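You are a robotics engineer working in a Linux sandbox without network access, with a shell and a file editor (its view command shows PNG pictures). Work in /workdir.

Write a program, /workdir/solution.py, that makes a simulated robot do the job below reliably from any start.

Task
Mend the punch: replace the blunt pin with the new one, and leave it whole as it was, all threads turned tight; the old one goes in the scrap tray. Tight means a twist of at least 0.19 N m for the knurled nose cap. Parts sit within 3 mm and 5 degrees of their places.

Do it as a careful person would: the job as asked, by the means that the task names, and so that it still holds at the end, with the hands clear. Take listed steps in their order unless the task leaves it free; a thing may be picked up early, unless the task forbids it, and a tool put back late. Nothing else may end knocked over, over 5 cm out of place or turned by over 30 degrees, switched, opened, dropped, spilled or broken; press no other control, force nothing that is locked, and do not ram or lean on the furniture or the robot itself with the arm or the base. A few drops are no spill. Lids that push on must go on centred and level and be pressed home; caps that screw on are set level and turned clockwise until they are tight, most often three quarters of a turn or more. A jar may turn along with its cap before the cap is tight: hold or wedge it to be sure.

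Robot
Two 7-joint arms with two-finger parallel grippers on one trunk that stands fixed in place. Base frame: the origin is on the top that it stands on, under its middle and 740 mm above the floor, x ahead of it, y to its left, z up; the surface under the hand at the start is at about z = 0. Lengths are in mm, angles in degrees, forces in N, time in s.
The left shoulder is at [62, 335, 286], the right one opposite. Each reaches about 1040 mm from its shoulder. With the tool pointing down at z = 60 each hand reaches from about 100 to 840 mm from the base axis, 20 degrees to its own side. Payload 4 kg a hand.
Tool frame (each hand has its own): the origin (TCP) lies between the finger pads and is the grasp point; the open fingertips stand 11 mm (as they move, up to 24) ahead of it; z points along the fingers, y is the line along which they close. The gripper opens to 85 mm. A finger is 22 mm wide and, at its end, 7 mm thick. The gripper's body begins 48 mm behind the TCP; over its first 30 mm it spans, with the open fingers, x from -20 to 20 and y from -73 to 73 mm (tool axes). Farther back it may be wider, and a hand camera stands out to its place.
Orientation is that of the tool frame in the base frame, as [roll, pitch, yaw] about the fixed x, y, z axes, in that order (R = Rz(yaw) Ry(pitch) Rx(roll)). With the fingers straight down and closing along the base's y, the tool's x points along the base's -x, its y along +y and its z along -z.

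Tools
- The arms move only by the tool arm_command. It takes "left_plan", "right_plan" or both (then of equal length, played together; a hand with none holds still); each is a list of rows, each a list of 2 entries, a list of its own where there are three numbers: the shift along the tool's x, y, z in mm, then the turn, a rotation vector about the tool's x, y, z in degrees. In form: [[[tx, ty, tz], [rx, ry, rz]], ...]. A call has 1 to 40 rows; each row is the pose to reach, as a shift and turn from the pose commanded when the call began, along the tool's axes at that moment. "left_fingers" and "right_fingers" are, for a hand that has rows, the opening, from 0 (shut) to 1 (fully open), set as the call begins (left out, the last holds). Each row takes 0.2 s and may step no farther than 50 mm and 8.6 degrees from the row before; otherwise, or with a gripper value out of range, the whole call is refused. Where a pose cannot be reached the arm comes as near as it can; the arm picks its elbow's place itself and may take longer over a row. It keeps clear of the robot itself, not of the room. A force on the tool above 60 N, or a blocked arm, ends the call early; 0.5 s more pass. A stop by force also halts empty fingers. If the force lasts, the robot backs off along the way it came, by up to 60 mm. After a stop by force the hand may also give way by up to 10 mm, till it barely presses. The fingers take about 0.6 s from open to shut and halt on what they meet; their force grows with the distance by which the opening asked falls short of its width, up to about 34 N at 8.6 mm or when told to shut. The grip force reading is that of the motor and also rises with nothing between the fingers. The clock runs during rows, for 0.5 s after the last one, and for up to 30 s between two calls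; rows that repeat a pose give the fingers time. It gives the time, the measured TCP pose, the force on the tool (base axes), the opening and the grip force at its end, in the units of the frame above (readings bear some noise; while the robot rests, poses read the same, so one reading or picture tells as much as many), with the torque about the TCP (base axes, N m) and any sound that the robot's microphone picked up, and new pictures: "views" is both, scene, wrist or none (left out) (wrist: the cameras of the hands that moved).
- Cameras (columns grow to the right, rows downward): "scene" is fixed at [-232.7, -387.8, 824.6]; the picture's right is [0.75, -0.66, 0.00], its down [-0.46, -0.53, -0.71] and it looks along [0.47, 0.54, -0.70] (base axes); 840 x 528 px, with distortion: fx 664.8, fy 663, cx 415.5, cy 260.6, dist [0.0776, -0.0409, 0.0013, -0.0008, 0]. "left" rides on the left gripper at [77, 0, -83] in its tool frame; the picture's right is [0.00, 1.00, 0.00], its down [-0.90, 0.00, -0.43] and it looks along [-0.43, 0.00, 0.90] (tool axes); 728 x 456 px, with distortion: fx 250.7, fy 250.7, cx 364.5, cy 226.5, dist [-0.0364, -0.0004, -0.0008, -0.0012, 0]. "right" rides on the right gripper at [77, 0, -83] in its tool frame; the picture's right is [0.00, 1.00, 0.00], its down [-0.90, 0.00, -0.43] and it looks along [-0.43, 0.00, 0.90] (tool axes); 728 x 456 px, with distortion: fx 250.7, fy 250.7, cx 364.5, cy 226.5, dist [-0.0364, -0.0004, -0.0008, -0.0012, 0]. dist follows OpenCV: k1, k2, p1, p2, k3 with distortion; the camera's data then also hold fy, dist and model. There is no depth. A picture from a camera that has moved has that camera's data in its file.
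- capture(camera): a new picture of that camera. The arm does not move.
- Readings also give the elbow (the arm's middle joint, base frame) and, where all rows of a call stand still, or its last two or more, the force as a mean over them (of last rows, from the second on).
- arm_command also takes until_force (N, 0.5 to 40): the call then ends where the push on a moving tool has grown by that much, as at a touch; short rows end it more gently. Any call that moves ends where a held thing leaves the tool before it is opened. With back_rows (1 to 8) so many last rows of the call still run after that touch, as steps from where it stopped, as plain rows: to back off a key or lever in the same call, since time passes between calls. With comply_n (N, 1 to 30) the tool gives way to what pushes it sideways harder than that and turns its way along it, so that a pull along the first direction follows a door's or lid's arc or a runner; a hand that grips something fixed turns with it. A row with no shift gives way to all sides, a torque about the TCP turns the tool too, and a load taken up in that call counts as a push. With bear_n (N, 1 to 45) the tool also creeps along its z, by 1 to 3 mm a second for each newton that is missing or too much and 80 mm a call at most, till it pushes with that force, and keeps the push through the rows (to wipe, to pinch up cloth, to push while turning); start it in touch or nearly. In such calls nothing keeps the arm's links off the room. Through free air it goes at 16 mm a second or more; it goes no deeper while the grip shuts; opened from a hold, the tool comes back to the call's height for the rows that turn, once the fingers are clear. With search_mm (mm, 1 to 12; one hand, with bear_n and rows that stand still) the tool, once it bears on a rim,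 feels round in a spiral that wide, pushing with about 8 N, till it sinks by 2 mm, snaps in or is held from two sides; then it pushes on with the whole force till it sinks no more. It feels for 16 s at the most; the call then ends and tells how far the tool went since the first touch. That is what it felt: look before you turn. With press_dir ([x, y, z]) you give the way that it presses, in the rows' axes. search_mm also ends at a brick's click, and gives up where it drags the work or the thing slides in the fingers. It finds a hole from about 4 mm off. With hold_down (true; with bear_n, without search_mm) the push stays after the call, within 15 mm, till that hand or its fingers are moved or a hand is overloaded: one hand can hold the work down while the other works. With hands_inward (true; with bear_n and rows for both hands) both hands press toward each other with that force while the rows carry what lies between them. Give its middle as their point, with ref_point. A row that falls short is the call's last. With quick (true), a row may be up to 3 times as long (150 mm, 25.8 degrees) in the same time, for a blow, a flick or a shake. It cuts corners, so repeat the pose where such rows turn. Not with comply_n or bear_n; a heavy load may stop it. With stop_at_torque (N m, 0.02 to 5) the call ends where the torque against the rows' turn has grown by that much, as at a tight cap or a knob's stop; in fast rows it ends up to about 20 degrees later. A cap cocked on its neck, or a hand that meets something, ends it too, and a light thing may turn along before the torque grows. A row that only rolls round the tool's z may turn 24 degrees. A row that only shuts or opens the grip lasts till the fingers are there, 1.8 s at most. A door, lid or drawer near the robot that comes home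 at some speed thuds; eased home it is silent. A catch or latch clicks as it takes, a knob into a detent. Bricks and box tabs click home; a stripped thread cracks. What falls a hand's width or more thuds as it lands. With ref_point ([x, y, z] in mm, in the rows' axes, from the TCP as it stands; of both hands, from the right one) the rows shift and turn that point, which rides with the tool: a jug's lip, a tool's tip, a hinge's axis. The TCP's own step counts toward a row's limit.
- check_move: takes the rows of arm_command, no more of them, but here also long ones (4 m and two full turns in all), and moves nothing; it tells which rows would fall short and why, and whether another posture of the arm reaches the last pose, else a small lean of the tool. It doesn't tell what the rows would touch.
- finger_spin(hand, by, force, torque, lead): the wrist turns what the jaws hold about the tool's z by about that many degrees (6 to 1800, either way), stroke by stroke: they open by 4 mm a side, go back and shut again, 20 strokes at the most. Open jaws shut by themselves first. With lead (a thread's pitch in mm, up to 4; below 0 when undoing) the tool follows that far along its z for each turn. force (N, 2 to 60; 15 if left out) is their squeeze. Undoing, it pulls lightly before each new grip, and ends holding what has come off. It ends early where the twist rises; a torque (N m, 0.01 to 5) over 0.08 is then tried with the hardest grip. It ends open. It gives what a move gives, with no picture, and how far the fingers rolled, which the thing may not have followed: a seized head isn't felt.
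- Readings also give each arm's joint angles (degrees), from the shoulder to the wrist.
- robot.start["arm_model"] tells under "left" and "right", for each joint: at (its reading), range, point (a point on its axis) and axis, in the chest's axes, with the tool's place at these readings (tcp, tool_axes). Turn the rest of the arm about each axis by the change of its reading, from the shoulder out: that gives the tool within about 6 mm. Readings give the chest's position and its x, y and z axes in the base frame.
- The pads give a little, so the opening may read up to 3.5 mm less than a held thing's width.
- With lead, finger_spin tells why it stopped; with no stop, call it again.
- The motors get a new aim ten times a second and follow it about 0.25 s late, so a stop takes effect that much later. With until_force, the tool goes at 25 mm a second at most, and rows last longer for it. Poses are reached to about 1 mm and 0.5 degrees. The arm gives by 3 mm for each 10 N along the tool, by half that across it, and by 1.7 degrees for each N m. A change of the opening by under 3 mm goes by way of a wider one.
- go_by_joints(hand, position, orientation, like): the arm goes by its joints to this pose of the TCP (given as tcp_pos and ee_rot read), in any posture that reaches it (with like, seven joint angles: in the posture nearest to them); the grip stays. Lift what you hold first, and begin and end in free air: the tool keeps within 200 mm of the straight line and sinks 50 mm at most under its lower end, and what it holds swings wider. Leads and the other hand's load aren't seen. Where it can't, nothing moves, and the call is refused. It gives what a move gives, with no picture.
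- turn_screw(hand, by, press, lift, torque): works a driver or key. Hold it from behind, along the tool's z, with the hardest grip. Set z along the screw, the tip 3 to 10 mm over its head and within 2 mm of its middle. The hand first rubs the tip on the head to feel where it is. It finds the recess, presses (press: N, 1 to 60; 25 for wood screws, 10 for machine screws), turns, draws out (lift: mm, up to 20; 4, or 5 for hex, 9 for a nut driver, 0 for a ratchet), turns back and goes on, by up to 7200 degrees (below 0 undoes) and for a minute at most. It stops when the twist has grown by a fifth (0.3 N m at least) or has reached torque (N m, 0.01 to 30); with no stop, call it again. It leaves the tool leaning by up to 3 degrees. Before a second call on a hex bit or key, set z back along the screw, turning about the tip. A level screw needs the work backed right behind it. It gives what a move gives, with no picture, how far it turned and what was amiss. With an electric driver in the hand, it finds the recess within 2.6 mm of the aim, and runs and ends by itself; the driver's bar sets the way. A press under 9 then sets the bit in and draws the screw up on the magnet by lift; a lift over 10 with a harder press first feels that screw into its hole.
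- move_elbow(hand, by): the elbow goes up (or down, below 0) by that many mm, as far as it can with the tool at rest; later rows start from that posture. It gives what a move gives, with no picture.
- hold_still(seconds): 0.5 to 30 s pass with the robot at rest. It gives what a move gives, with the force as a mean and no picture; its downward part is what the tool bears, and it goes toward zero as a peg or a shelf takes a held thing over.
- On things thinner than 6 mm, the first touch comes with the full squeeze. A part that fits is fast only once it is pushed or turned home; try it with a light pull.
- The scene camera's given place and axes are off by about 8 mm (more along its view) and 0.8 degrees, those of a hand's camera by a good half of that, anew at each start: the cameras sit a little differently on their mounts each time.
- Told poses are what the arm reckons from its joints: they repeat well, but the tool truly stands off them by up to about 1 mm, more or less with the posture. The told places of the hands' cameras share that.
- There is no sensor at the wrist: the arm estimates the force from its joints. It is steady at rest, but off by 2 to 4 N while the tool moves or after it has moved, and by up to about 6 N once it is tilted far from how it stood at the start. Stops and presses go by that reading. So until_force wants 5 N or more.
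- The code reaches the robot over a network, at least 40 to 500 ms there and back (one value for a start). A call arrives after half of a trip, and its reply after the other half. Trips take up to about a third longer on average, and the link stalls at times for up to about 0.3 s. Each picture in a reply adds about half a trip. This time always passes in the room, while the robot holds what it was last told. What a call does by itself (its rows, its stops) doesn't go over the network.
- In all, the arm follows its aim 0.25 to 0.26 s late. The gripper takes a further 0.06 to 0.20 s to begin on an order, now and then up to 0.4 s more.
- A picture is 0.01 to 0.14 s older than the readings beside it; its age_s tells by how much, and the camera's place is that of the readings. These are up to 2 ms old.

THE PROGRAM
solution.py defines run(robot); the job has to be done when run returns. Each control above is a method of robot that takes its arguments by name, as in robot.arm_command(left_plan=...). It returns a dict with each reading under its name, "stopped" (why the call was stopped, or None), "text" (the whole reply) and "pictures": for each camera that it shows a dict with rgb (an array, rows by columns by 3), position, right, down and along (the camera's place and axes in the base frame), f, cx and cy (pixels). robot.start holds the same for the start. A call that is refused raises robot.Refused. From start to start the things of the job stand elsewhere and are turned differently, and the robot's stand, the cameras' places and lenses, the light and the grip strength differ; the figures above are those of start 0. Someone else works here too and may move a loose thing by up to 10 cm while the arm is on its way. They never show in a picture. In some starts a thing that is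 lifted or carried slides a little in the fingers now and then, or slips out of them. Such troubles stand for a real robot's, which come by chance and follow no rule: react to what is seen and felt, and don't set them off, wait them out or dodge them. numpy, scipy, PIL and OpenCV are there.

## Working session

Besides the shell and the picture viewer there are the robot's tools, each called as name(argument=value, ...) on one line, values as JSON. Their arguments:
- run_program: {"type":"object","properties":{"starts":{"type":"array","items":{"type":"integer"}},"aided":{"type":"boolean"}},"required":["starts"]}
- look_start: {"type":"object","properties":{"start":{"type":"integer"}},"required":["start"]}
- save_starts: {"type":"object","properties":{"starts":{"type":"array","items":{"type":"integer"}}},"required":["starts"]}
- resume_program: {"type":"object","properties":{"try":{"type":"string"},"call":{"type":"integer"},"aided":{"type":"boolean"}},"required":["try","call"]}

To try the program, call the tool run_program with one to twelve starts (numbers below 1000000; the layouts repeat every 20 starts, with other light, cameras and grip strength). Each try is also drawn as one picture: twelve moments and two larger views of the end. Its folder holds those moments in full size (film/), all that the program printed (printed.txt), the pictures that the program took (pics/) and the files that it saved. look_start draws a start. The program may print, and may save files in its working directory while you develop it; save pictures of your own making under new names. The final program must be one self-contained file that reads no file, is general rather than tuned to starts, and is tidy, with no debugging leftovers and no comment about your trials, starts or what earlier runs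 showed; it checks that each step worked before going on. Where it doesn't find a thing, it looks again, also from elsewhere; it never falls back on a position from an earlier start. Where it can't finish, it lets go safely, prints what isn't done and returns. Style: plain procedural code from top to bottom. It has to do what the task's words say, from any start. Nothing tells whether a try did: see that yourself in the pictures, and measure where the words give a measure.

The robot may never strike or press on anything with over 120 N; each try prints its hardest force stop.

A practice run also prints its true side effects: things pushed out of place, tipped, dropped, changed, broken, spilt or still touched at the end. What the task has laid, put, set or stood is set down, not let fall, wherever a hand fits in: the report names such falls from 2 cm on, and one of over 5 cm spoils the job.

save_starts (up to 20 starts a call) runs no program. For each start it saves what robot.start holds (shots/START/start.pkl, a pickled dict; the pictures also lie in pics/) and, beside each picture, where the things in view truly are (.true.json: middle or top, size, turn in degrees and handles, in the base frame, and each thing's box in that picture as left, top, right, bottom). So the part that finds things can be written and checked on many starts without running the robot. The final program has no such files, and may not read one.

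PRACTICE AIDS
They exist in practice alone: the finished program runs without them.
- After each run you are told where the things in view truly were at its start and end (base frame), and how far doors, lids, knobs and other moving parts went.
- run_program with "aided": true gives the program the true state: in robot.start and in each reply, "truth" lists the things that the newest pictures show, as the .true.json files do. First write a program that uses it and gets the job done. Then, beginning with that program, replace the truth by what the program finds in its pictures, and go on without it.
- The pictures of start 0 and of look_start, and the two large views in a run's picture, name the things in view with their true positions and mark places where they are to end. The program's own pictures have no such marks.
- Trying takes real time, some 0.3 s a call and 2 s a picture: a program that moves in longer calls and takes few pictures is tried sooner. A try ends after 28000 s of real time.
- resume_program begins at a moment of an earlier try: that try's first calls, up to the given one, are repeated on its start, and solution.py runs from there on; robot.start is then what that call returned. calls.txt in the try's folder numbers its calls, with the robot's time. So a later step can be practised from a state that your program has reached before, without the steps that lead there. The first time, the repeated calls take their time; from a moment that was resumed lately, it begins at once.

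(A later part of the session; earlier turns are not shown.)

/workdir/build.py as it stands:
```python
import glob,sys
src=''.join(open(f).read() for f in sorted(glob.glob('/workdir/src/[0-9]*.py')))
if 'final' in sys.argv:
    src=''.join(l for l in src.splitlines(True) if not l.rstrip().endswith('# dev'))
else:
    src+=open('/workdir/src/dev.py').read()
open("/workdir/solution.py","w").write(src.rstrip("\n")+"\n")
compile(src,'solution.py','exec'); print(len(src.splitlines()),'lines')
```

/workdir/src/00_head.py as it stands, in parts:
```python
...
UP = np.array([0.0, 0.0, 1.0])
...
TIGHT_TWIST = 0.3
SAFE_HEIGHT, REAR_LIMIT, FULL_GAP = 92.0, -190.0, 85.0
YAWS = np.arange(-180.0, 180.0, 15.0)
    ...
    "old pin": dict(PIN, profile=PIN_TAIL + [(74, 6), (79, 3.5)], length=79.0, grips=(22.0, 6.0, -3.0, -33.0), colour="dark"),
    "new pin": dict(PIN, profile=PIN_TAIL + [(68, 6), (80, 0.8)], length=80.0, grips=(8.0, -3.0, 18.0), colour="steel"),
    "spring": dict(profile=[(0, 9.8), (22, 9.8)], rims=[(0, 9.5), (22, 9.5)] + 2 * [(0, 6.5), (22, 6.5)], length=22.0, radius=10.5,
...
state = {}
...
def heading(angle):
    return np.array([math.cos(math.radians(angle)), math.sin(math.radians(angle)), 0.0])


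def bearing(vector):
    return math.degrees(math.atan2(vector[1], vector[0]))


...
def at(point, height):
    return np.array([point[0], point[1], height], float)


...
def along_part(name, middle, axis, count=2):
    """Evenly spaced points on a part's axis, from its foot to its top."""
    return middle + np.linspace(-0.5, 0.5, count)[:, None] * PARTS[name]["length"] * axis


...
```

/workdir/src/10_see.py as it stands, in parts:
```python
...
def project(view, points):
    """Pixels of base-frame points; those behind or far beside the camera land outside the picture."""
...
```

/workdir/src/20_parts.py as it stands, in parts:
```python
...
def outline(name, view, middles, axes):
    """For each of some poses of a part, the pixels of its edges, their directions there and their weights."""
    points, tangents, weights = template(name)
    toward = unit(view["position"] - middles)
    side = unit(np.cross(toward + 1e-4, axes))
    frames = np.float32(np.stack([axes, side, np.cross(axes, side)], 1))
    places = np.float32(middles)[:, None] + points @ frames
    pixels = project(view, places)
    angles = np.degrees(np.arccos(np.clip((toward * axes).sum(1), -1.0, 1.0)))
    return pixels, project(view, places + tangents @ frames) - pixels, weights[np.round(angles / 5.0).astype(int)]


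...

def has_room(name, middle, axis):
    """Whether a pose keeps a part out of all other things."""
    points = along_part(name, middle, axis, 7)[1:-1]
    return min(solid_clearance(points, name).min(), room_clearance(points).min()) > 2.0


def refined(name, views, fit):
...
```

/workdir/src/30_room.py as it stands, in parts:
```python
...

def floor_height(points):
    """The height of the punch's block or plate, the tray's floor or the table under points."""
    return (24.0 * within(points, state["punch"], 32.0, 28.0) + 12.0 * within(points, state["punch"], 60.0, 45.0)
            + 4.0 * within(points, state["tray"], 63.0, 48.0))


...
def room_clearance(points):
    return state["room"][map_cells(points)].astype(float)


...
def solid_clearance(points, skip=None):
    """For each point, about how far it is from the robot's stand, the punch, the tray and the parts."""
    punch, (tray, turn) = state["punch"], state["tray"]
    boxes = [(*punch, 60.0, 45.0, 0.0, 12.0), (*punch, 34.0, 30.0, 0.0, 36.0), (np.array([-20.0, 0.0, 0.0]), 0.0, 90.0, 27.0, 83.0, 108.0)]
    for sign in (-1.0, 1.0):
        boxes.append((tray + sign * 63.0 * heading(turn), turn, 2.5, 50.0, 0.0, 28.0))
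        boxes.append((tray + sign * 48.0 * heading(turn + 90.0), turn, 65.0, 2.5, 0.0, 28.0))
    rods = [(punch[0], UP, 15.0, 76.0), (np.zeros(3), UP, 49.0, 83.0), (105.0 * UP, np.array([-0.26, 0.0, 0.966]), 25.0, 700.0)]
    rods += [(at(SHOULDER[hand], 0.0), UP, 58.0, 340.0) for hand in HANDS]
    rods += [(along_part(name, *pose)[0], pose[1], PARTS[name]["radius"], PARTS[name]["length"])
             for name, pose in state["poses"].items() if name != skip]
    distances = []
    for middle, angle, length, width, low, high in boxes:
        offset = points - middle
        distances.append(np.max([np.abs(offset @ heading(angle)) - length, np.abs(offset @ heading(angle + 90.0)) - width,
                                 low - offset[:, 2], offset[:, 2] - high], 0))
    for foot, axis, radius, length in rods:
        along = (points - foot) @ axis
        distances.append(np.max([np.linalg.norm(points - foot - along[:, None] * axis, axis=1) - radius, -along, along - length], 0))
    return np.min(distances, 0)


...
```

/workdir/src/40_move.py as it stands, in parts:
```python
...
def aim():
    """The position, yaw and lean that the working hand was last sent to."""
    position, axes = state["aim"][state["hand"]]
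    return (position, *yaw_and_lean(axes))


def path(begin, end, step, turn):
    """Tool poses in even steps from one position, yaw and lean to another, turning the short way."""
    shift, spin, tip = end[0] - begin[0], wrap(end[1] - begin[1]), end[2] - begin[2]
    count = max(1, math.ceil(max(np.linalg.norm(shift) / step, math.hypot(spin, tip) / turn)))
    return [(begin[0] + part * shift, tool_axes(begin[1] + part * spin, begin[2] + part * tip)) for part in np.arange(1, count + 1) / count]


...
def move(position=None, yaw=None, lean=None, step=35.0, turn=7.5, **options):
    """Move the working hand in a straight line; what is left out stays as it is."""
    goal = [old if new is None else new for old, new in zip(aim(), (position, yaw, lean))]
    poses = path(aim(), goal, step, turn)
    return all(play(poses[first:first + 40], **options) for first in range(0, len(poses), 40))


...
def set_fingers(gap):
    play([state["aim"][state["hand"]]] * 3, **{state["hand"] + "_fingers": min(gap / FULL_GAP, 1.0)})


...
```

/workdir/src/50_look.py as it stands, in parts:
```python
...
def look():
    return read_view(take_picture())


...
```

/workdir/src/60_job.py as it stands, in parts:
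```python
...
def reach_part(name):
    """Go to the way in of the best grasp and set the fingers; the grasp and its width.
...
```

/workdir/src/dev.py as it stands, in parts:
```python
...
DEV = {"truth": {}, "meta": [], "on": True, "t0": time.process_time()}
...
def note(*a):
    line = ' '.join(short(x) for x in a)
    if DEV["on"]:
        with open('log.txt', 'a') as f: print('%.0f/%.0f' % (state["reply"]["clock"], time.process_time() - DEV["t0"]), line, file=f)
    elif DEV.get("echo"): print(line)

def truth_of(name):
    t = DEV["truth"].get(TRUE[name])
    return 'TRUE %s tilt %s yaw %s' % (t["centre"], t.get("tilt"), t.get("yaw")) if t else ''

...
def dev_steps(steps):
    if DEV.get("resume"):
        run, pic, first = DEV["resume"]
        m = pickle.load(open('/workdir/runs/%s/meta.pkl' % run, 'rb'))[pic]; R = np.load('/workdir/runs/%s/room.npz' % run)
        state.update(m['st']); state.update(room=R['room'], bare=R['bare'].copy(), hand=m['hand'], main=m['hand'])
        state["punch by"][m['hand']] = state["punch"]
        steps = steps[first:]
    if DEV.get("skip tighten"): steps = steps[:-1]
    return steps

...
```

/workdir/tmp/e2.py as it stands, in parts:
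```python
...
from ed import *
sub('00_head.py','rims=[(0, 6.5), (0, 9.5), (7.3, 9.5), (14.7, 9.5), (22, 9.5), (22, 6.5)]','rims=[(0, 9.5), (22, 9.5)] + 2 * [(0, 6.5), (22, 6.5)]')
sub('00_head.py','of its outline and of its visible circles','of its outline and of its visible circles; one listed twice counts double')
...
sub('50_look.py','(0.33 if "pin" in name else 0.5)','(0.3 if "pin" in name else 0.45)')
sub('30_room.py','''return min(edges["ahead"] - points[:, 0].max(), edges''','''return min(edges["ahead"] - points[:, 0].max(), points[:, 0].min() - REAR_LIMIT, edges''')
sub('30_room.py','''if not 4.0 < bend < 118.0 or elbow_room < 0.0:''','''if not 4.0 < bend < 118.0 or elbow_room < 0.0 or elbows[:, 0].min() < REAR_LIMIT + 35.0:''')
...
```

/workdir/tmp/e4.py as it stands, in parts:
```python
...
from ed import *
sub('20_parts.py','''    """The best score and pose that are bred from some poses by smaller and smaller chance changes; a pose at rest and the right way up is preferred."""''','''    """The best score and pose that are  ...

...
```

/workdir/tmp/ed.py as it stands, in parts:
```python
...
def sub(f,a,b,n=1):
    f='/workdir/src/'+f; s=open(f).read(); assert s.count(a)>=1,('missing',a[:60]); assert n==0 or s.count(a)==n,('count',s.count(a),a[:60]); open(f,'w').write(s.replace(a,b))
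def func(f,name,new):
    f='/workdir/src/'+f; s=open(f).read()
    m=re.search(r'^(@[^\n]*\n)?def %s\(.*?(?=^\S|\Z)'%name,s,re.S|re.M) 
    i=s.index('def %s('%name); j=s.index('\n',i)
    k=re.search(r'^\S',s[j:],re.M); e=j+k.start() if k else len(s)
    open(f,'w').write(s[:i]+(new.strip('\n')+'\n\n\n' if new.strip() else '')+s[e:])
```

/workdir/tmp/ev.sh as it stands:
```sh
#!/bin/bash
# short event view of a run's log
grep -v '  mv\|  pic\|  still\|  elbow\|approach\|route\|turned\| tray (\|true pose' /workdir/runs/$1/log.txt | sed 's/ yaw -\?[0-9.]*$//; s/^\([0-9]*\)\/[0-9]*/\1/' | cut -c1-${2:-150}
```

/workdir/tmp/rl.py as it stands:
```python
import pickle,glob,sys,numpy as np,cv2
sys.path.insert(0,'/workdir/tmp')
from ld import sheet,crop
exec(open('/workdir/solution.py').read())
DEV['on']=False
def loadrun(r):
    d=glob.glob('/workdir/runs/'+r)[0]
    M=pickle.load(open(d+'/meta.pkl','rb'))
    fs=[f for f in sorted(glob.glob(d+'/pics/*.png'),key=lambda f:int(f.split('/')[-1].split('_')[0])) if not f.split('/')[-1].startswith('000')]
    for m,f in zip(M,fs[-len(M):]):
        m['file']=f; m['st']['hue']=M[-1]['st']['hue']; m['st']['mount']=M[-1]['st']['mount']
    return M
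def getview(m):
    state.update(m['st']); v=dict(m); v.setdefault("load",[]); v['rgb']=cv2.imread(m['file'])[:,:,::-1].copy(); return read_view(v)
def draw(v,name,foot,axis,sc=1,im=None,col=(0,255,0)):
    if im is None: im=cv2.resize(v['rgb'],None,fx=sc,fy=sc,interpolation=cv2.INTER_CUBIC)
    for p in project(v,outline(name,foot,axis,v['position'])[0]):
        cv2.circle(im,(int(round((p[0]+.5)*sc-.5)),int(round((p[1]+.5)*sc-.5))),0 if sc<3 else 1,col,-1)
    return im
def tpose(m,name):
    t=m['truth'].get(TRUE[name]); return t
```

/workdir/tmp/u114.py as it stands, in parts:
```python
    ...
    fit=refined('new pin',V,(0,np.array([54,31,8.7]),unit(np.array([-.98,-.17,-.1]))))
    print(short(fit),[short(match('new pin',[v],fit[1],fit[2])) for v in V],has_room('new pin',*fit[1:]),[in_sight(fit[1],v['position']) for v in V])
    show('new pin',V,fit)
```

View /workdir/tmp/v.png

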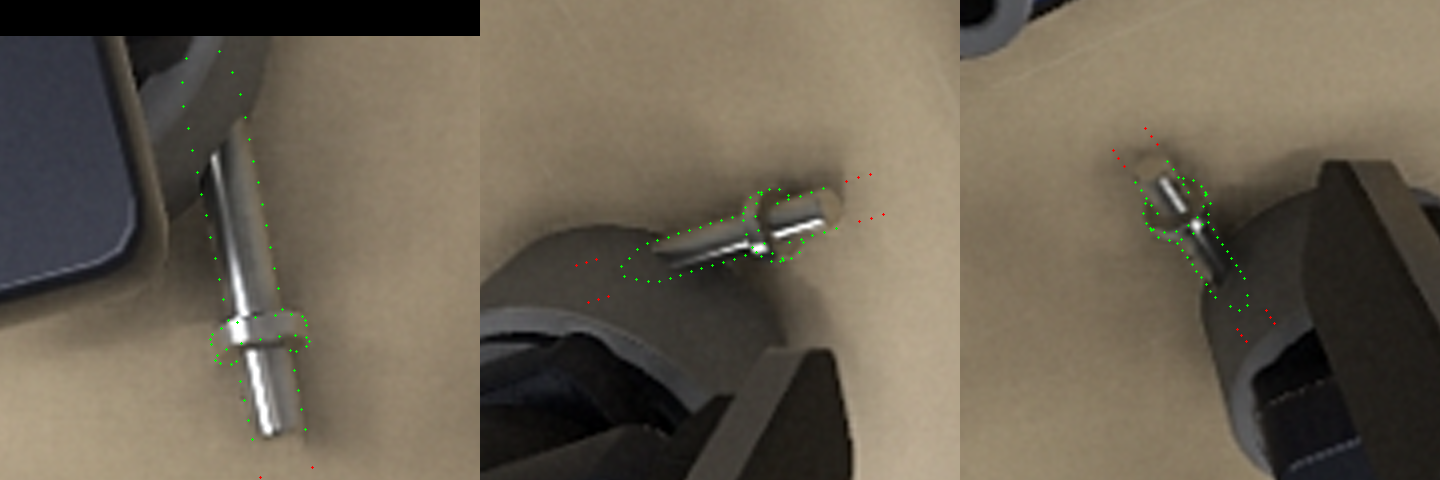

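```bash
cd /workdir && cp -r src src_v6 && python - <<'E'
import sys; sys.path.insert(0,'tmp')
from ed import *
sub('00_head.py','SAFE_HEIGHT, REAR_LIMIT, FULL_GAP = 92.0, -190.0, 85.0','SAFE_HEIGHT, REAR_LIMIT, STAND_RADIUS, FULL_GAP = 92.0, -190.0, 49.0, 85.0')
sub('00_head.py','grips=(8.0, -3.0, 18.0), colour="steel"','grips=(8.0, -3.0, 18.0, -33.0), colour="steel"')
sub('30_room.py','(np.zeros(3), UP, 49.0, 83.0)','(np.zeros(3), UP, STAND_RADIUS, 83.0)')
sub('30_room.py','''def floor_height(points):''','''def under_stand(points):
    """Whether points are hidden by the foot of the robot's stand."""
    return np.hypot(points[..., 0], points[..., 1]) < STAND_RADIUS


def floor_height(points):''')
sub('20_parts.py','''    return pixels, project(view, places + tangents @ frames) - pixels, weights[np.round(angles / 5.0).astype(int)]''',
'''    runs = project(view, places + tangents @ frames) - pixels
    pixels[under_stand(places)] = -1000.0
    return pixels, runs, weights[np.round(angles / 5.0).astype(int)]''')
func('20_parts.py','has_room','''def has_room(name, middle, axis):
    """Whether a pose keeps a part out of all other things; one end may be under the robot's stand."""
    points = along_part(name, middle, axis, 7)[1:-1]
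    points = points[~under_stand(points * 0.95)]
    return len(points) > 1 and min(solid_clearance(points, name).min(), room_clearance(points).min()) > 2.0
''')
E
python build.py && python tmp/u114.py
```

```text
1701 lines
likely [[ 284.  210.    0.]
 [ 167.   84.    0.]
 [ 293.  312.    0.]
 [ 218. -219.    0.]
 [ 221. -201.    0.]
 [  65.   27.    0.]
 [ 167.  -21.    0.]
 [ 242.  -21.    0.]]
sight ['(0.59 [56.2 29.7 8.7] [-0.99 -0.03 -0.10])', '(0.48 [286.7 -161.9 44.9] [0.07 -0.01 1.00])', '(0.47 [242.1 -132.8 8.7] [-0.98 -0.15 -0.10])']
(0.59 [56.2 30.6 8.7] [-1.00 0.00 -0.10]) ['[0.67]', '[0.67]', '[0.44]'] True [np.True_, np.True_, np.True_]
```

```bash
cd /workdir && python - <<'E'
import sys; sys.path.insert(0,'tmp')
from ed import *
func('30_room.py','under_stand','''def under_stand(points, margin=0.0):
    """Whether points are hidden by the foot of the robot's stand."""
    return np.hypot(points[..., 0], points[..., 1]) < STAND_RADIUS + margin
''')
sub('20_parts.py','under_stand(points * 0.95)','under_stand(points, 2.0)')
sub('dev.py','''    if DEV.get("skip tighten")''','''    if DEV.get("topple"): steps.insert(5, ("topple", dev_topple))
    if DEV.get("stop after"): steps = steps[:DEV["stop after"]]
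    if DEV.get("skip tighten")''')
open('src/dev.py','a').write('''

def dev_topple():
    """Lift the new pin a little and let it fall tipping toward the stand."""
    middle = state["poses"]["new pin"][0]
    position, yaw, lean, width = reach_part("new pin")
    d = heading(bearing(-middle) + DEV["rng"].uniform(-35, 35))
    move(at(middle - 26 * d, aim()[0][2]))
    set_fingers(0.0)
    move(at(aim()[0], 85.0))
    move(at(middle + 0 * d, 85.0), step=10.0)
    move(at(aim()[0], 180.0))
    look()
    note('INJECTED topple', d, truth_of("new pin"))
''')
E
echo '{"topple": 1, "stop after": 7}' > tmp/dev.json; python build.py
```

```text
1717 lines
```

run_program(starts=[454,474,494,514,452,472], aided=true)

```text
start 454: the program ran to its end; ended at 908 s after 648 calls; force stops 0; side effects: none; picture: runs/048_start454/film.png
truly, at the start (base frame, mm): new pin middle [115.0, 26.0, 40.0], turned -36.0 degrees; knurled nose cap middle [203.0, 30.0, 94.0], turned -90.0 degrees; blunt pin middle [203.0, 30.0, 97.0], turned -90.0 degrees; scrap tray top [228.0, -210.0, 4.0], turned -90.0 degrees; marking punch leaflet middle [576.0, 49.0, 133.0], turned -79.0 degrees; scrap tray middle [228.0, -210.0, 14.0], turned -90.0 degrees
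truly, at the end (base frame, mm): new pin middle [203.0, 30.0, 97.0], turned -141.0 degrees; green die spring middle [352.0, 155.0, 11.0], turned -90.0 degrees; bronze guide bush middle [204.0, 180.0, 8.0], turned -90.0 degrees; knurled nose cap middle [327.0, 31.0, 29.0], turned -102.0 degrees; blunt pin middle [244.0, -209.0, 13.0], turned -173.0 degrees; scrap tray top [228.0, -210.0, 4.0], turned -90.0 degrees; scrap tray middle [228.0, -210.0, 14.0], turned -90.0 degrees; marking punch leaflet middle [576.0, 49.0, 133.0], turned -79.0 degrees
The punch is mended and the old pin is in the scrap tray.

start 474: the program ran to its end; ended at 484 s after 273 calls; force stops 0; side effects: none; picture: runs/048_start474/film.png
truly, at the start (base frame, mm): new pin middle [115.0, 26.0, 40.0], turned -36.0 degrees; knurled nose cap middle [203.0, 30.0, 94.0], turned -90.0 degrees; blunt pin middle [203.0, 30.0, 97.0], turned -90.0 degrees; scrap tray top [228.0, -210.0, 4.0], turned -90.0 degrees; marking punch leaflet middle [576.0, 49.0, 133.0], turned -79.0 degrees; scrap tray middle [228.0, -210.0, 14.0], turned -90.0 degrees
truly, at the end (base frame, mm): new pin middle [203.0, 30.0, 97.0], turned -34.0 degrees; green die spring middle [353.0, 155.0, 11.0], turned -90.0 degrees; bronze guide bush middle [203.0, 179.0, 8.0], turned -90.0 degrees; knurled nose cap middle [328.0, 31.0, 29.0], turned -101.0 degrees; blunt pin middle [223.0, -204.0, 13.0], turned -3.0 degrees; scrap tray top [228.0, -210.0, 4.0], turned -90.0 degrees; scrap tray middle [228.0, -210.0, 14.0], turned -90.0 degrees; marking punch leaflet middle [576.0, 49.0, 133.0], turned -79.0 degrees
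The punch is mended and the old pin is in the scrap tray.

start 494: the program ran to its end; ended at 769 s after 497 calls; force stops 0; side effects: none; picture: runs/048_start494/film.png
truly, at the start (base frame, mm): new pin middle [115.0, 26.0, 40.0], turned -36.0 degrees; knurled nose cap middle [203.0, 30.0, 94.0], turned -90.0 degrees; blunt pin middle [203.0, 30.0, 97.0], turned -90.0 degrees; scrap tray top [228.0, -210.0, 4.0], turned -90.0 degrees; marking punch leaflet middle [576.0, 49.0, 133.0], turned -79.0 degrees; scrap tray middle [228.0, -210.0, 14.0], turned -90.0 degrees
truly, at the end (base frame, mm): new pin middle [203.0, 30.0, 97.0], turned -78.0 degrees; green die spring middle [354.0, 156.0, 11.0], turned -90.0 degrees; bronze guide bush middle [204.0, 182.0, 8.0], turned -90.0 degrees; knurled nose cap middle [328.0, 31.0, 29.0], turned -100.0 degrees; blunt pin middle [219.0, -206.0, 13.0], turned -1.0 degrees; scrap tray top [228.0, -210.0, 4.0], turned -90.0 degrees; scrap tray middle [228.0, -210.0, 14.0], turned -90.0 degrees; marking punch leaflet middle [576.0, 49.0, 133.0], turned -79.0 degrees
The punch is mended and the old pin is in the scrap tray.

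start 514: the program ran to its end; ended at 441 s after 248 calls; force stops 0; side effects: none; picture: runs/048_start514/film.png
truly, at the start (base frame, mm): new pin middle [115.0, 26.0, 40.0], turned -36.0 degrees; knurled nose cap middle [203.0, 30.0, 94.0], turned -90.0 degrees; blunt pin middle [203.0, 30.0, 97.0], turned -90.0 degrees; scrap tray top [228.0, -210.0, 4.0], turned -90.0 degrees; marking punch leaflet middle [576.0, 49.0, 133.0], turned -79.0 degrees; scrap tray middle [228.0, -210.0, 14.0], turned -90.0 degrees
truly, at the end (base frame, mm): new pin middle [203.0, 30.0, 97.0], turned 78.0 degrees; green die spring middle [352.0, 155.0, 11.0], turned -90.0 degrees; bronze guide bush middle [203.0, 180.0, 8.0], turned -90.0 degrees; knurled nose cap middle [328.0, 29.0, 29.0], turned -101.0 degrees; blunt pin middle [220.0, -208.0, 13.0], turned 0.0 degrees; scrap tray top [228.0, -210.0, 4.0], turned -90.0 degrees; scrap tray middle [228.0, -210.0, 14.0], turned -90.0 degrees; marking punch leaflet middle [576.0, 49.0, 133.0], turned -79.0 degrees
The punch is mended and the old pin is in the scrap tray.

start 452: the program ran to its end; ended at 2427 s after 1759 calls; force stops 0; side effects: none; picture: runs/048_start452/film.png
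truly, at the start (base frame, mm): new pin middle [82.0, -20.0, 40.0], turned 161.0 degrees; knurled nose cap middle [203.0, 30.0, 94.0], turned -90.0 degrees; blunt pin middle [203.0, 30.0, 97.0], turned -90.0 degrees; scrap tray top [228.0, -210.0, 4.0], turned -90.0 degrees; marking punch leaflet middle [534.0, -21.0, 133.0], turned -92.0 degrees; scrap tray middle [228.0, -210.0, 14.0], turned -90.0 degrees
truly, at the end (base frame, mm): new pin middle [53.0, -41.0, 9.0], turned 111.0 degrees; green die spring middle [353.0, 155.0, 11.0], turned -90.0 degrees; bronze guide bush middle [203.0, 180.0, 8.0], turned -90.0 degrees; knurled nose cap middle [330.0, 28.0, 29.0], turned -104.0 degrees; blunt pin middle [221.0, -206.0, 13.0], turned -1.0 degrees; scrap tray top [228.0, -210.0, 4.0], turned -90.0 degrees; scrap tray middle [228.0, -210.0, 14.0], turned -90.0 degrees; marking punch leaflet middle [534.0, -21.0, 133.0], turned -92.0 degrees
Stopped: the new pin can't be reached. Not done: fit the new pin.

start 472: the program ran to its end; ended at 418 s after 253 calls; force stops 0; side effects: none; picture: runs/048_start472/film.png
truly, at the start (base frame, mm): new pin middle [82.0, -20.0, 40.0], turned 161.0 degrees; knurled nose cap middle [203.0, 30.0, 94.0], turned -90.0 degrees; blunt pin middle [203.0, 30.0, 97.0], turned -90.0 degrees; scrap tray top [228.0, -210.0, 4.0], turned -90.0 degrees; marking punch leaflet middle [534.0, -21.0, 133.0], turned -92.0 degrees; scrap tray middle [228.0, -210.0, 14.0], turned -90.0 degrees
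truly, at the end (base frame, mm): new pin middle [203.0, 30.0, 97.0], turned -79.0 degrees; green die spring middle [354.0, 156.0, 11.0], turned -90.0 degrees; bronze guide bush middle [204.0, 180.0, 8.0], turned -90.0 degrees; knurled nose cap middle [329.0, 32.0, 29.0], turned -100.0 degrees; blunt pin middle [240.0, -220.0, 13.0], turned -167.0 degrees; scrap tray top [228.0, -210.0, 4.0], turned -90.0 degrees; scrap tray middle [228.0, -210.0, 14.0], turned -90.0 degrees; marking punch leaflet middle [534.0, -21.0, 133.0], turned -92.0 degrees
The punch is mended and the old pin is in the scrap tray.
```

```bash
cd /workdir; cat tmp/dev.json; for r in 454 474 494 514 472; do echo "## $r"; bash tmp/ev.sh 048_start$r 170 | awk '/===== topple/{p=1} p' | grep -v posture | head -40; done
```

```text
{"topple": 1, "stop after": 7}
## 454
292 ===== topple
303 INJECTED topple [-0.97 -0.25 0.00] TRUE [87.0, 1.0, 9.0] tilt 95
303 ===== fit the new pin
307 confirm new pin 0.58 [119.8 13.0 40.0] [0.00 0.00 1.00] shift [4.8 -12.9 0.00] TRUE [87.0, 1.0, 9.0] tilt 95
333 SEARCH new pin [119.8 13.0 0.00] (29 30 31) ((87.0 1.00 9.0) 95 -58.0)
333 on punch new pin -0.03 5.0 TRUE [87.0, 1.0, 9.0] tilt 95
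333 askew new pin 0.30 [201.7 30.5 76.6] [-0.59 0.22 0.78] TRUE [87.0, 1.0, 9.0] tilt 95
333 sighting new pin (0.49 [229.6 -136.4 8.7] [-0.99 -0.06 -0.10]) TRUE [87.0, 1.0, 9.0] tilt 95
333 sighting new pin (0.49 [229.7 -136.5 8.7] [-0.99 -0.07 -0.10]) TRUE [87.0, 1.0, 9.0] tilt 95
350 SEARCH new pin [203.0 29.8 0.00] (32 33 34) ((87.0 1.00 9.0) 95 -58.0)
350 on punch new pin -0.02 5.0 TRUE [87.0, 1.0, 9.0] tilt 95
350 askew new pin 0.11 [204.3 33.5 81.7] [0.32 0.37 0.87] TRUE [87.0, 1.0, 9.0] tilt 95
350 sighting new pin (0.77 [87.9 1.61 8.7] [-0.87 -0.49 -0.10]) TRUE [87.0, 1.0, 9.0] tilt 95
378   closer new pin (0.68 [90.3 3.2 8.7] [-0.87 -0.49 -0.10]) TRUE [87.0, 1.0, 9.0] tilt 95
378 sighting new pin (0.77 [87.9 1.44 8.7] [-0.87 -0.49 -0.10]) TRUE [87.0, 1.0, 9.0] tilt 95
397 SEARCH new pin [203.0 259.8 0.00] (38 39 40) ((87.0 1.00 9.0) 95 -58.0)
397 sighting new pin (0.84 [89.1 8.2 8.7] [-0.83 -0.55 -0.10]) TRUE [87.0, 1.0, 9.0] tilt 95
397 sighting new pin (0.84 [88.9 8.3 8.7] [-0.83 -0.55 -0.10]) TRUE [87.0, 1.0, 9.0] tilt 95
414 SEARCH new pin [203.0 -200.2 0.00] (41 42 43) ((87.0 1.00 9.0) 95 -58.0)
414 sighting new pin (0.84 [90.1 -4.7 8.7] [-0.91 -0.41 -0.10]) TRUE [87.0, 1.0, 9.0] tilt 95
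414 sighting new pin (0.84 [90.0 -4.8 8.7] [-0.91 -0.41 -0.10]) TRUE [87.0, 1.0, 9.0] tilt 95
442 SEARCH new pin [433.0 29.8 0.00] (44 45 46) ((87.0 1.00 9.0) 95 -58.0)
442 sighting new pin (0.79 [304.3 275.1 8.7] [-0.05 0.99 -0.10]) TRUE [87.0, 1.0, 9.0] tilt 95
466   closer new pin (0.31 [306.4 291.0 8.7] [0.11 -0.99 -0.10]) TRUE [87.0, 1.0, 9.0] tilt 95
466 sighting new pin (0.57 [285.9 -197.3 8.7] [-0.08 0.99 -0.10]) TRUE [87.0, 1.0, 9.0] tilt 95
479   closer new pin (0.41 [284.3 -226.4 8.7] [0.03 1.00 -0.10]) TRUE [87.0, 1.0, 9.0] tilt 95
503 SEARCH new pin [365.7 192.5 0.00] (53 54 55) ((87.0 1.00 9.0) 95 -58.0)
503 sighting new pin (0.78 [44.6 -19.4 8.7] [-0.69 -0.72 -0.10]) TRUE [87.0, 1.0, 9.0] tilt 95
544   closer new pin (0.49 [109.2 9.6 8.7] [-0.88 -0.47 -0.10]) TRUE [87.0, 1.0, 9.0] tilt 95
544 sighting new pin (0.66 [85.8 2.17 8.7] [-0.91 -0.40 -0.10]) TRUE [87.0, 1.0, 9.0] tilt 95
557 SEARCH new pin [365.7 -132.8 0.00] (59 60 61) ((87.0 1.00 9.0) 95 -58.0)
557 sighting new pin (0.67 [99.7 0.88 10.7] [-0.93 -0.22 -0.29]) TRUE [87.0, 1.0, 9.0] tilt 95
557 sighting new pin (0.56 [107.4 -0.49 10.5] [0.90 0.39 0.18]) TRUE [87.0, 1.0, 9.0] tilt 95
601 SEARCH new pin [40.4 192.5 0.00] (62 63 64) ((87.0 1.00 9.0) 95 -58.0)
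601 sighting new pin (0.76 [87.6 1.40 8.7] [-0.86 -0.50 -0.10]) TRUE [87.0, 1.0, 9.0] tilt 95
601 sighting new pin (0.76 [87.7 1.43 8.7] [-0.86 -0.50 -0.10]) TRUE [87.0, 1.0, 9.0] tilt 95
632 SEARCH new pin [40.4 -132.8 0.00] (65 66 67) ((87.0 1.00 9.0) 95 -58.0)
632 sighting new pin (0.84 [87.2 0.59 8.7] [-0.85 -0.52 -0.10]) TRUE [87.0, 1.0, 9.0] tilt 95
632 sighting new pin (0.55 [87.3 0.48 8.7] [-0.85 -0.52 -0.10]) TRUE [87.0, 1.0, 9.0] tilt 95
660 calibrate left 6 ([0.13 2.66 2.53 -0.73 0.27 0.00] [202.6 31.0 0.00] 90.0) TRUE [327.0, 31.0, 29.0] tilt 0
## 474
278 ===== topple
292 INJECTED topple [-1.00 0.03 0.00] TRUE [73.0, 45.0, 9.0] tilt 95
292 ===== fit the new pin
296 confirm new pin 0.74 [110.4 39.2 40.0] [0.00 0.00 1.00] shift [-4.2 12.9 0.00] TRUE [73.0, 45.0, 9.0] tilt 95
322 SEARCH new pin [110.4 39.2 0.00] (26 27 28) ((73.0 45.0 9.0) 95 94.0)
322 sighting new pin (0.81 [72.4 44.9 8.7] [-0.94 0.33 -0.10]) TRUE [73.0, 45.0, 9.0] tilt 95
337 confirm new pin 0.92 [72.1 44.3 8.7] [-0.95 0.31 -0.10] shift [-0.30 -0.60 0.00] TRUE [73.0, 45.0, 9.0] tilt 95
365 SEARCH new pin [72.1 44.3 0.00] (30 31 32) ((72.0 45.0 9.0) 95 97.0)
365 sighting new pin (0.81 [72.3 44.7 8.7] [-0.94 0.31 -0.10]) TRUE [72.0, 45.0, 9.0] tilt 95
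378 confirm new pin 0.95 [72.0 44.1 8.7] [-0.95 0.30 -0.10] shift [-0.30 -0.60 0.00] TRUE [72.0, 45.0, 9.0] tilt 95
407 SEARCH new pin [72.0 44.1 0.00] (34 35 36) ((72.0 45.0 9.0) 95 98.0)
407 sighting new pin (0.79 [72.0 44.8 8.7] [-0.95 0.30 -0.10]) TRUE [72.0, 45.0, 9.0] tilt 95
414 confirm new pin 0.84 [76.5 43.0 8.7] [-0.96 0.28 -0.10] shift [4.5 -1.80 0.00] TRUE [72.0, 45.0, 9.0] tilt 95
445 confirm new pin 0.78 [373.9 -115.3 8.7] [-0.71 0.70 -0.10] shift [-3.0 3.3 0.00] TRUE [373.0, -114.0, 9.0] tilt 95
451 confirm new pin 1.15 [372.7 -114.1 8.7] [-0.71 0.70 -0.10] shift [-1.20 1.20 0.00] TRUE [373.0, -114.0, 9.0] tilt 95
479 fit new pin [0.43 -0.21 1.13]
482 on punch new pin 0.59 -2.00 TRUE [203.0, 30.0, 97.0] tilt 0
## 494
271 ===== topple
283 INJECTED topple [-1.00 0.01 0.00] TRUE [62.0, 34.0, 9.0] tilt 95
283 ===== fit the new pin
287 confirm new pin 0.56 [102.5 30.4 40.0] [0.00 0.00 1.00] shift [-13.5 3.0 0.00] TRUE [62.0, 34.0, 9.0] tilt 95
311 SEARCH new pin [102.5 30.4 0.00] (26 27 28) ((62.0 34.0 9.0) 95 -114.0)
311 sighting new pin (0.64 [63.1 35.4 8.7] [-0.95 0.29 -0.10]) TRUE [62.0, 34.0, 9.0] tilt 95
311 sighting new pin (0.57 [-33.4 31.7 8.7] [-0.86 -0.50 -0.10]) TRUE [62.0, 34.0, 9.0] tilt 95
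342 calibrate left 6 ([2.49 -1.50 3.7 -0.35 -0.00 -0.32] [202.1 29.2 0.00] 90.1) TRUE [328.0, 31.0, 29.0] tilt 0
342   closer new pin (0.57 [-33.4 31.7 8.7] [-0.86 -0.50 -0.10]) TRUE [62.0, 34.0, 9.0] tilt 95
355 SEARCH new pin [203.6 31.6 0.00] (35 36 37) ((62.0 34.0 9.0) 95 -114.0)
355 on punch new pin -0.06 5.0 TRUE [62.0, 34.0, 9.0] tilt 95
355 askew new pin 0.07 [197.1 28.3 81.5] [-0.52 0.01 0.85] TRUE [62.0, 34.0, 9.0] tilt 95
355 sighting new pin (0.75 [52.1 29.5 8.7] [0.99 -0.09 -0.10]) TRUE [62.0, 34.0, 9.0] tilt 95
355 sighting new pin (0.72 [34.8 -32.0 14.8] [0.84 0.40 0.36]) TRUE [62.0, 34.0, 9.0] tilt 95
369   closer new pin (0.53 [33.3 -35.1 25.4] [0.67 0.27 0.69]) TRUE [62.0, 34.0, 9.0] tilt 95
383 SEARCH new pin [203.6 261.6 0.00] (40 41 42) ((62.0 34.0 9.0) 95 -114.0)
383 sighting new pin (0.72 [62.2 33.0 8.7] [-0.95 0.30 -0.10]) TRUE [62.0, 34.0, 9.0] tilt 95
383 sighting new pin (0.58 [27.8 41.6 8.7] [0.96 -0.28 -0.10]) TRUE [62.0, 34.0, 9.0] tilt 95
402   closer new pin (0.49 [92.8 30.8 46.7] [0.03 0.12 0.99]) TRUE [62.0, 34.0, 9.0] tilt 95
415 SEARCH new pin [203.6 -198.4 0.00] (45 46 47) ((62.0 34.0 9.0) 95 -114.0)
415 sighting new pin (0.69 [60.8 29.8 8.7] [-0.98 0.20 -0.10]) TRUE [62.0, 34.0, 9.0] tilt 95
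415 sighting new pin (0.44 [46.6 -11.5 8.7] [0.47 0.88 -0.10]) TRUE [62.0, 34.0, 9.0] tilt 95
439 SEARCH new pin [433.6 31.6 0.00] (48 49 50) ((62.0 34.0 9.0) 95 -114.0)
439 sighting new pin (0.66 [284.6 -230.4 8.7] [-0.15 -0.98 -0.10]) TRUE [62.0, 34.0, 9.0] tilt 95
455   closer new pin (0.57 [281.9 -224.3 8.7] [-0.04 -0.99 -0.10]) TRUE [62.0, 34.0, 9.0] tilt 95
455 sighting new pin (0.66 [284.9 -221.1 8.7] [-0.12 -0.99 -0.10]) TRUE [62.0, 34.0, 9.0] tilt 95
476 SEARCH new pin [366.3 194.3 0.00] (54 55 56) ((62.0 34.0 9.0) 95 -114.0)
476 sighting new pin (0.40 [137.1 48.9 9.1] [-0.67 -0.64 -0.36]) TRUE [62.0, 34.0, 9.0] tilt 95
476 sighting new pin (0.38 [221.2 95.8 8.7] [1.00 -0.02 -0.10]) TRUE [62.0, 34.0, 9.0] tilt 95
493 SEARCH new pin [366.3 -131.0 0.00] (57 58 59) ((62.0 34.0 9.0) 95 -114.0)
493 sighting new pin (0.60 [192.1 -137.9 15.7] [-0.93 -0.21 -0.29]) TRUE [62.0, 34.0, 9.0] tilt 95
508   closer new pin (0.27 [219.9 -136.4 40.0] [0.00 0.00 1.00]) TRUE [62.0, 34.0, 9.0] tilt 95
508 sighting new pin (0.60 [65.7 34.6 8.7] [-0.91 0.40 -0.10]) TRUE [62.0, 34.0, 9.0] tilt 95
528 SEARCH new pin [41.0 194.3 0.00] (63 64) ((62.0 34.0 9.0) 95 -114.0)
528 sighting new pin (0.68 [61.5 34.6 8.7] [-0.95 0.30 -0.10]) TRUE [62.0, 34.0, 9.0] tilt 95
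528 sighting new pin (0.59 [272.8 250.0 8.7] [-0.09 0.99 -0.10]) TRUE [62.0, 34.0, 9.0] tilt 95
548   closer new pin (0.30 [307.2 292.3 8.7] [0.05 -0.99 -0.10]) TRUE [62.0, 34.0, 9.0] tilt 95
563 SEARCH new pin [41.0 -131.0 0.00] (68 69 70) ((62.0 34.0 9.0) 95 -114.0)
563 sighting new pin (0.47 [218.5 -137.9 18.9] [-1.00 -0.07 -0.03]) TRUE [62.0, 34.0, 9.0] tilt 95
563 sighting new pin (0.44 [159.7 -36.2 40.9] [-0.11 -0.24 0.97]) TRUE [62.0, 34.0, 9.0] tilt 95
## 514
276 ===== topple
289 INJECTED topple [-0.99 -0.17 0.00] TRUE [72.0, 46.0, 9.0] tilt 95
289 ===== fit the new pin
293 confirm new pin 0.82 [108.4 36.7 40.0] [0.00 0.00 1.00] shift [-6.6 10.8 0.00] TRUE [72.0, 46.0, 9.0] tilt 95
319 SEARCH new pin [108.4 36.7 0.00] (26 27 28) ((72.0 46.0 9.0) 95 126.0)
319 sighting new pin (0.75 [72.5 44.9 8.7] [-0.92 0.39 -0.10]) TRUE [72.0, 46.0, 9.0] tilt 95
326 confirm new pin 0.80 [73.4 44.3 8.7] [-0.92 0.38 -0.10] shift [0.90 -0.60 0.00] TRUE [72.0, 46.0, 9.0] tilt 95
358 confirm new pin 0.98 [381.9 -117.6 8.7] [-0.68 0.73 -0.10] shift [4.6 2.90 0.00] TRUE [378.0, -115.0, 9.0] tilt 95
374 confirm new pin 1.30 [377.7 -115.8 8.7] [-0.73 0.68 -0.10] shift [-4.2 1.80 0.00] TRUE [378.0, -115.0, 9.0] tilt 95
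387 DROPPED new pin [368.8 -107.4 34.4]
400 SEARCH new pin [368.8 -107.4 0.00] (33 34 35) ((385.0 -106.0 9.0) 95 52.0)
400 sighting new pin (0.90 [385.0 -106.0 8.7] [-0.81 0.58 -0.10]) TRUE [385.0, -106.0, 9.0] tilt 95
408 confirm new pin 1.07 [384.4 -106.0 8.7] [-0.81 0.58 -0.10] shift [-0.60 0.00 0.00] TRUE [385.0, -106.0, 9.0] tilt 95
436 fit new pin [-0.04 0.53 0.35]
439 on punch new pin 0.69 0.00 TRUE [203.0, 30.0, 97.0] tilt 0
## 472
269 ===== topple
280 INJECTED topple [-0.86 0.51 0.00] TRUE [99.0, 144.0, 9.0] tilt 95
280 ===== fit the new pin
284 confirm new pin 0.27 [80.5 -32.4 40.0] [0.00 0.00 1.00] shift [-1.80 -13.5 0.00] TRUE [86.0, 166.0, 9.0] tilt 95
304 SEARCH new pin [82.3 -18.9 0.00] (26 27 28) ((86.0 166.0 9.0) 95 -58.0)
304 sighting new pin (0.87 [85.4 168.5 8.7] [-0.79 -0.61 -0.10]) TRUE [86.0, 166.0, 9.0] tilt 95
334   closer new pin (0.80 [86.5 168.6 8.7] [-0.79 -0.61 -0.10]) TRUE [86.0, 166.0, 9.0] tilt 95
339 confirm new pin 0.78 [88.3 173.4 8.7] [-0.79 -0.61 -0.10] shift [1.80 4.8 0.00] TRUE [86.0, 166.0, 9.0] tilt 95
370 confirm new pin 0.83 [351.1 -115.0 8.7] [-0.71 0.70 -0.10] shift [-2.00 3.0 0.00] TRUE [347.0, -112.0, 9.0] tilt 95
382 confirm new pin 1.29 [346.3 -109.9 8.7] [-0.71 0.70 -0.10] shift [-4.8 5.1 0.00] TRUE [347.0, -112.0, 9.0] tilt 95
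414 fit new pin [0.44 -1.25 2.07]
416 on punch new pin 0.66 -0.50 TRUE [203.0, 30.0, 97.0] tilt 0
```

```bash
cd /workdir && bash tmp/ev.sh 048_start452 170 | awk '/===== topple/{p=1} p' | grep -v posture | head -50
```

```text
277 ===== topple
288 INJECTED topple [-0.99 0.13 0.00] TRUE [60.0, -17.0, 37.0] tilt 32
288 ===== fit the new pin
292 confirm new pin 0.52 [89.6 -20.0 40.0] [0.00 0.00 1.00] shift [7.2 1.50 0.00] TRUE [60.0, -17.0, 37.0] tilt 32
325 SEARCH new pin [89.6 -20.0 0.00] (26 27 28) ((61.0 -18.0 36.0) 33 158.0)
325 sighting new pin (0.63 [222.6 -139.6 8.7] [-0.99 -0.08 -0.10]) TRUE [61.0, -18.0, 36.0] tilt 33
343   closer new pin (0.40 [225.4 -142.1 8.7] [-0.99 -0.06 -0.10]) TRUE [61.0, -18.0, 36.0] tilt 33
343 sighting new pin (0.60 [221.9 -139.1 8.7] [-0.99 -0.05 -0.10]) TRUE [61.0, -18.0, 36.0] tilt 33
368 SEARCH new pin [203.1 28.5 0.00] (32 33 34) ((61.0 -18.0 36.0) 34 157.0)
368 on punch new pin -0.02 5.0 TRUE [61.0, -18.0, 36.0] tilt 34
368 askew new pin 0.17 [204.5 30.8 80.1] [0.36 0.29 0.89] TRUE [61.0, -18.0, 36.0] tilt 34
368 sighting new pin (0.52 [69.7 -21.1 40.0] [0.00 0.00 1.00]) TRUE [61.0, -18.0, 36.0] tilt 34
404   closer new pin (0.56 [70.0 -21.7 40.0] [0.00 0.00 1.00]) TRUE [61.0, -18.0, 36.0] tilt 35
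404 sighting new pin (0.43 [66.6 -31.0 8.7] [-0.61 -0.79 -0.10]) TRUE [61.0, -18.0, 36.0] tilt 35
425 SEARCH new pin [203.1 258.5 0.00] (38 39 40) ((61.0 -19.0 36.0) 35 155.0)
425 sighting new pin (0.62 [47.2 -2.89 8.7] [0.45 0.89 -0.10]) TRUE [61.0, -19.0, 36.0] tilt 35
447   closer new pin (0.44 [69.9 -20.9 40.0] [0.00 0.00 1.00]) TRUE [62.0, -19.0, 35.0] tilt 36
447 sighting new pin (0.56 [53.7 -38.2 8.7] [-0.83 -0.54 -0.10]) TRUE [62.0, -19.0, 35.0] tilt 36
482   closer new pin (0.63 [69.1 -22.8 42.0] [-0.11 -0.05 0.99]) TRUE [62.0, -20.0, 35.0] tilt 37
497 SEARCH new pin [203.1 -201.5 0.00] (46 47 48) ((62.0 -20.0 35.0) 37 149.0)
497 sighting new pin (0.65 [-15.9 -41.9 8.7] [-0.94 0.33 -0.10]) TRUE [62.0, -20.0, 35.0] tilt 37
534 calibrate left 6 ([0.44 -5.9 -0.59 -0.61 -0.26 0.07] [201.9 30.3 0.00] 89.9) TRUE [330.0, 28.0, 29.0] tilt 0
545   closer new pin (0.39 [-41.1 -21.0 8.7] [0.72 -0.69 -0.10]) TRUE [63.0, -22.0, 34.0] tilt 40
545 sighting new pin (0.64 [61.1 -6.8 8.7] [0.80 -0.59 -0.10]) TRUE [63.0, -22.0, 34.0] tilt 40
565 SEARCH new pin [433.1 28.5 0.00] (58 59 60) ((63.0 -22.0 34.0) 41 140.0)
565 sighting new pin (0.55 [305.4 273.0 8.7] [-0.05 0.99 -0.10]) TRUE [63.0, -22.0, 34.0] tilt 41
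591   closer new pin (0.17 [300.1 314.9 40.0] [0.00 0.00 1.00]) TRUE [64.0, -23.0, 33.0] tilt 42
591 sighting new pin (0.50 [231.7 -140.9 8.7] [0.99 -0.03 -0.10]) TRUE [64.0, -23.0, 33.0] tilt 42
606 SEARCH new pin [365.7 191.1 0.00] (64 65 66) ((64.0 -23.0 33.0) 43 137.0)
606 sighting new pin (0.73 [304.4 275.8 8.7] [-0.05 0.99 -0.10]) TRUE [64.0, -23.0, 33.0] tilt 43
626   closer new pin (0.36 [301.1 291.9 9.0] [0.09 -0.97 -0.22]) TRUE [65.0, -24.0, 32.0] tilt 44
626 sighting new pin (0.51 [195.7 90.1 20.7] [0.98 -0.17 -0.10]) TRUE [65.0, -24.0, 32.0] tilt 44
641   closer new pin (0.29 [166.7 -7.3 20.7] [-0.06 0.99 -0.10]) TRUE [65.0, -25.0, 32.0] tilt 45
672 SEARCH new pin [365.7 -134.2 0.00] (73 74 75) ((54.0 -42.0 9.0) 95 109.0)
672 sighting new pin (0.49 [284.4 -220.9 8.7] [-0.04 -0.99 -0.10]) TRUE [54.0, -42.0, 9.0] tilt 95
672 sighting new pin (0.49 [284.2 -212.6 8.7] [-0.03 0.99 -0.10]) TRUE [54.0, -42.0, 9.0] tilt 95
687 SEARCH new pin [40.4 191.1 0.00] (76 77 78) ((54.0 -42.0 9.0) 95 109.0)
687 sighting new pin (0.42 [243.3 -128.6 8.7] [-0.99 -0.14 -0.10]) TRUE [54.0, -42.0, 9.0] tilt 95
687 sighting new pin (0.40 [62.9 -23.6 8.7] [0.96 -0.28 -0.10]) TRUE [54.0, -42.0, 9.0] tilt 95
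707 SEARCH new pin [40.4 -134.2 0.00] (79 80 81) ((54.0 -42.0 9.0) 95 109.0)
707 sighting new pin (0.59 [33.7 -42.0 8.7] [0.96 0.26 -0.10]) TRUE [54.0, -42.0, 9.0] tilt 95
722   closer new pin (0.61 [53.3 -34.7 8.7] [0.94 0.34 -0.10]) TRUE [54.0, -42.0, 9.0] tilt 95
722 sighting new pin (0.59 [53.1 -41.5 8.7] [-0.93 -0.35 -0.10]) TRUE [54.0, -42.0, 9.0] tilt 95
744 SEARCH new pin [203.1 488.5 0.00] (84 85 86) ((54.0 -42.0 9.0) 95 109.0)
744 sighting new pin (0.45 [574.3 709.9 8.7] [0.99 0.12 -0.10]) TRUE [54.0, -42.0, 9.0] tilt 95
744 sighting new pin (0.43 [23.5 709.2 8.7] [0.99 -0.05 -0.10]) TRUE [54.0, -42.0, 9.0] tilt 95
770 SEARCH new pin [203.1 -431.5 0.00] (87 88 89) ((54.0 -42.0 9.0) 95 109.0)
770 sighting new pin (0.41 [230.8 -286.7 8.7] [0.99 0.14 -0.10]) TRUE [54.0, -42.0, 9.0] tilt 95
770 sighting new pin (0.34 [196.7 -281.9 8.7] [0.99 -0.09 -0.10]) TRUE [54.0, -42.0, 9.0] tilt 95
785 SEARCH new pin [663.1 28.5 0.00] () None
```

```bash
cd /workdir && nproc && ls tmp/*.py | tr '\n' ' ' && ls runs/*/searches.pkl | wc -l && grep -l searches.pkl tmp/*.py
```

```text
2
tmp/a.py tmp/cal.py tmp/chk.py tmp/drops.py tmp/e1.py tmp/e2.py tmp/e3.py tmp/e4.py tmp/e40.py tmp/e41.py tmp/e5.py tmp/e6.py tmp/e7.py tmp/ed.py tmp/final_029.py tmp/final_041.py tmp/fk.py tmp/full.py tmp/ld.py tmp/ld2.py tmp/mont.py tmp/old_sol.py tmp/rl.py tmp/sol_dev.py tmp/t1.py tmp/t10.py tmp/t11.py tmp/t12.py tmp/t13.py tmp/t14.py tmp/t15.py tmp/t16.py tmp/t17.py tmp/t18.py tmp/t2.py tmp/t20.py tmp/t21.py tmp/t22.py tmp/t23.py tmp/t24.py tmp/t25.py tmp/t26.py tmp/t27.py tmp/t28.py tmp/t29.py tmp/t3.py tmp/t30.py tmp/t31.py tmp/t32.py tmp/t33.py tmp/t34.py tmp/t35.py tmp/t36.py tmp/t37.py tmp/t38.py tmp/t4.py tmp/t5.py tmp/t6.py tmp/t7.py tmp/t8.py tmp/t9.py tmp/u114.py 154
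tmp/old_sol.py
tmp/sol_dev.py
tmp/t15.py
tmp/t37.py
tmp/t5.py
tmp/t6.py
tmp/t7.py
tmp/t8.py
```

```bash
cd /workdir && cat tmp/t37.py; ls runs/*/searches.pkl | sed 's/runs\///; s/_start.*//' | uniq -c | tr '\n' ' '
```

```text
import sys
src=open('/workdir/tmp/t10.py').read().split("if __name__")[0]
rl=open('/workdir/tmp/rl.py').read().replace('/workdir/solution.py',sys.argv[1])
exec(rl); exec(src.split('\n',1)[1])
import os
from multiprocessing import Pool
cv2.setNumThreads(1)
jobs=[]
for run in sorted(glob.glob('/workdir/runs/03[247]*')):
    if not os.path.exists(run+'/searches.pkl'): continue
    for k,s in enumerate(pickle.load(open(run+'/searches.pkl','rb'))):
        if k and s['truth'] and 0<len(s['idx'])<4 and s['truth']['centre'][2]<60: jobs.append((run.split('/')[-1],s))
def f(j):
    run,s=j; M=loadrun(run); V=[getview(M[i]) for i in s['idx']]; setup(run,s['idx'][-1],'left')
    state.update(poses=s['poses'],punch=s['punch'],tray=s['tray'])
    F=[x for x in sightings(s['name'],V,s['spot'],300.)[:2] if x[0]>=.5]
    t=np.array(s['truth']['centre'])
    return run,s['name'],s['idx'][0],round(apart(t,s['spot'])),[(round(float(x[0]),2),apart(x[1],t)<20) for x in F]
with Pool(2) as p: R=p.map(f,jobs,1)
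pickle.dump(R,open(sys.argv[2],'wb'))
print(len(R),'found',sum(any(b for a,b in r[4]) for r in R),'first',sum(bool(r[4]) and r[4][0][1] for r in R),'false looks',sum(len(list(itertools.takewhile(lambda x:not x[1],r[4]))) for r in R))
      3 020       7 021       4 022       8 023       8 024       8 025       8 026       6 028      12 030      11 031      12 032      10 033      12 034       1 035       1 036      12 037      11 038      12 040       2 042       6 048 
```

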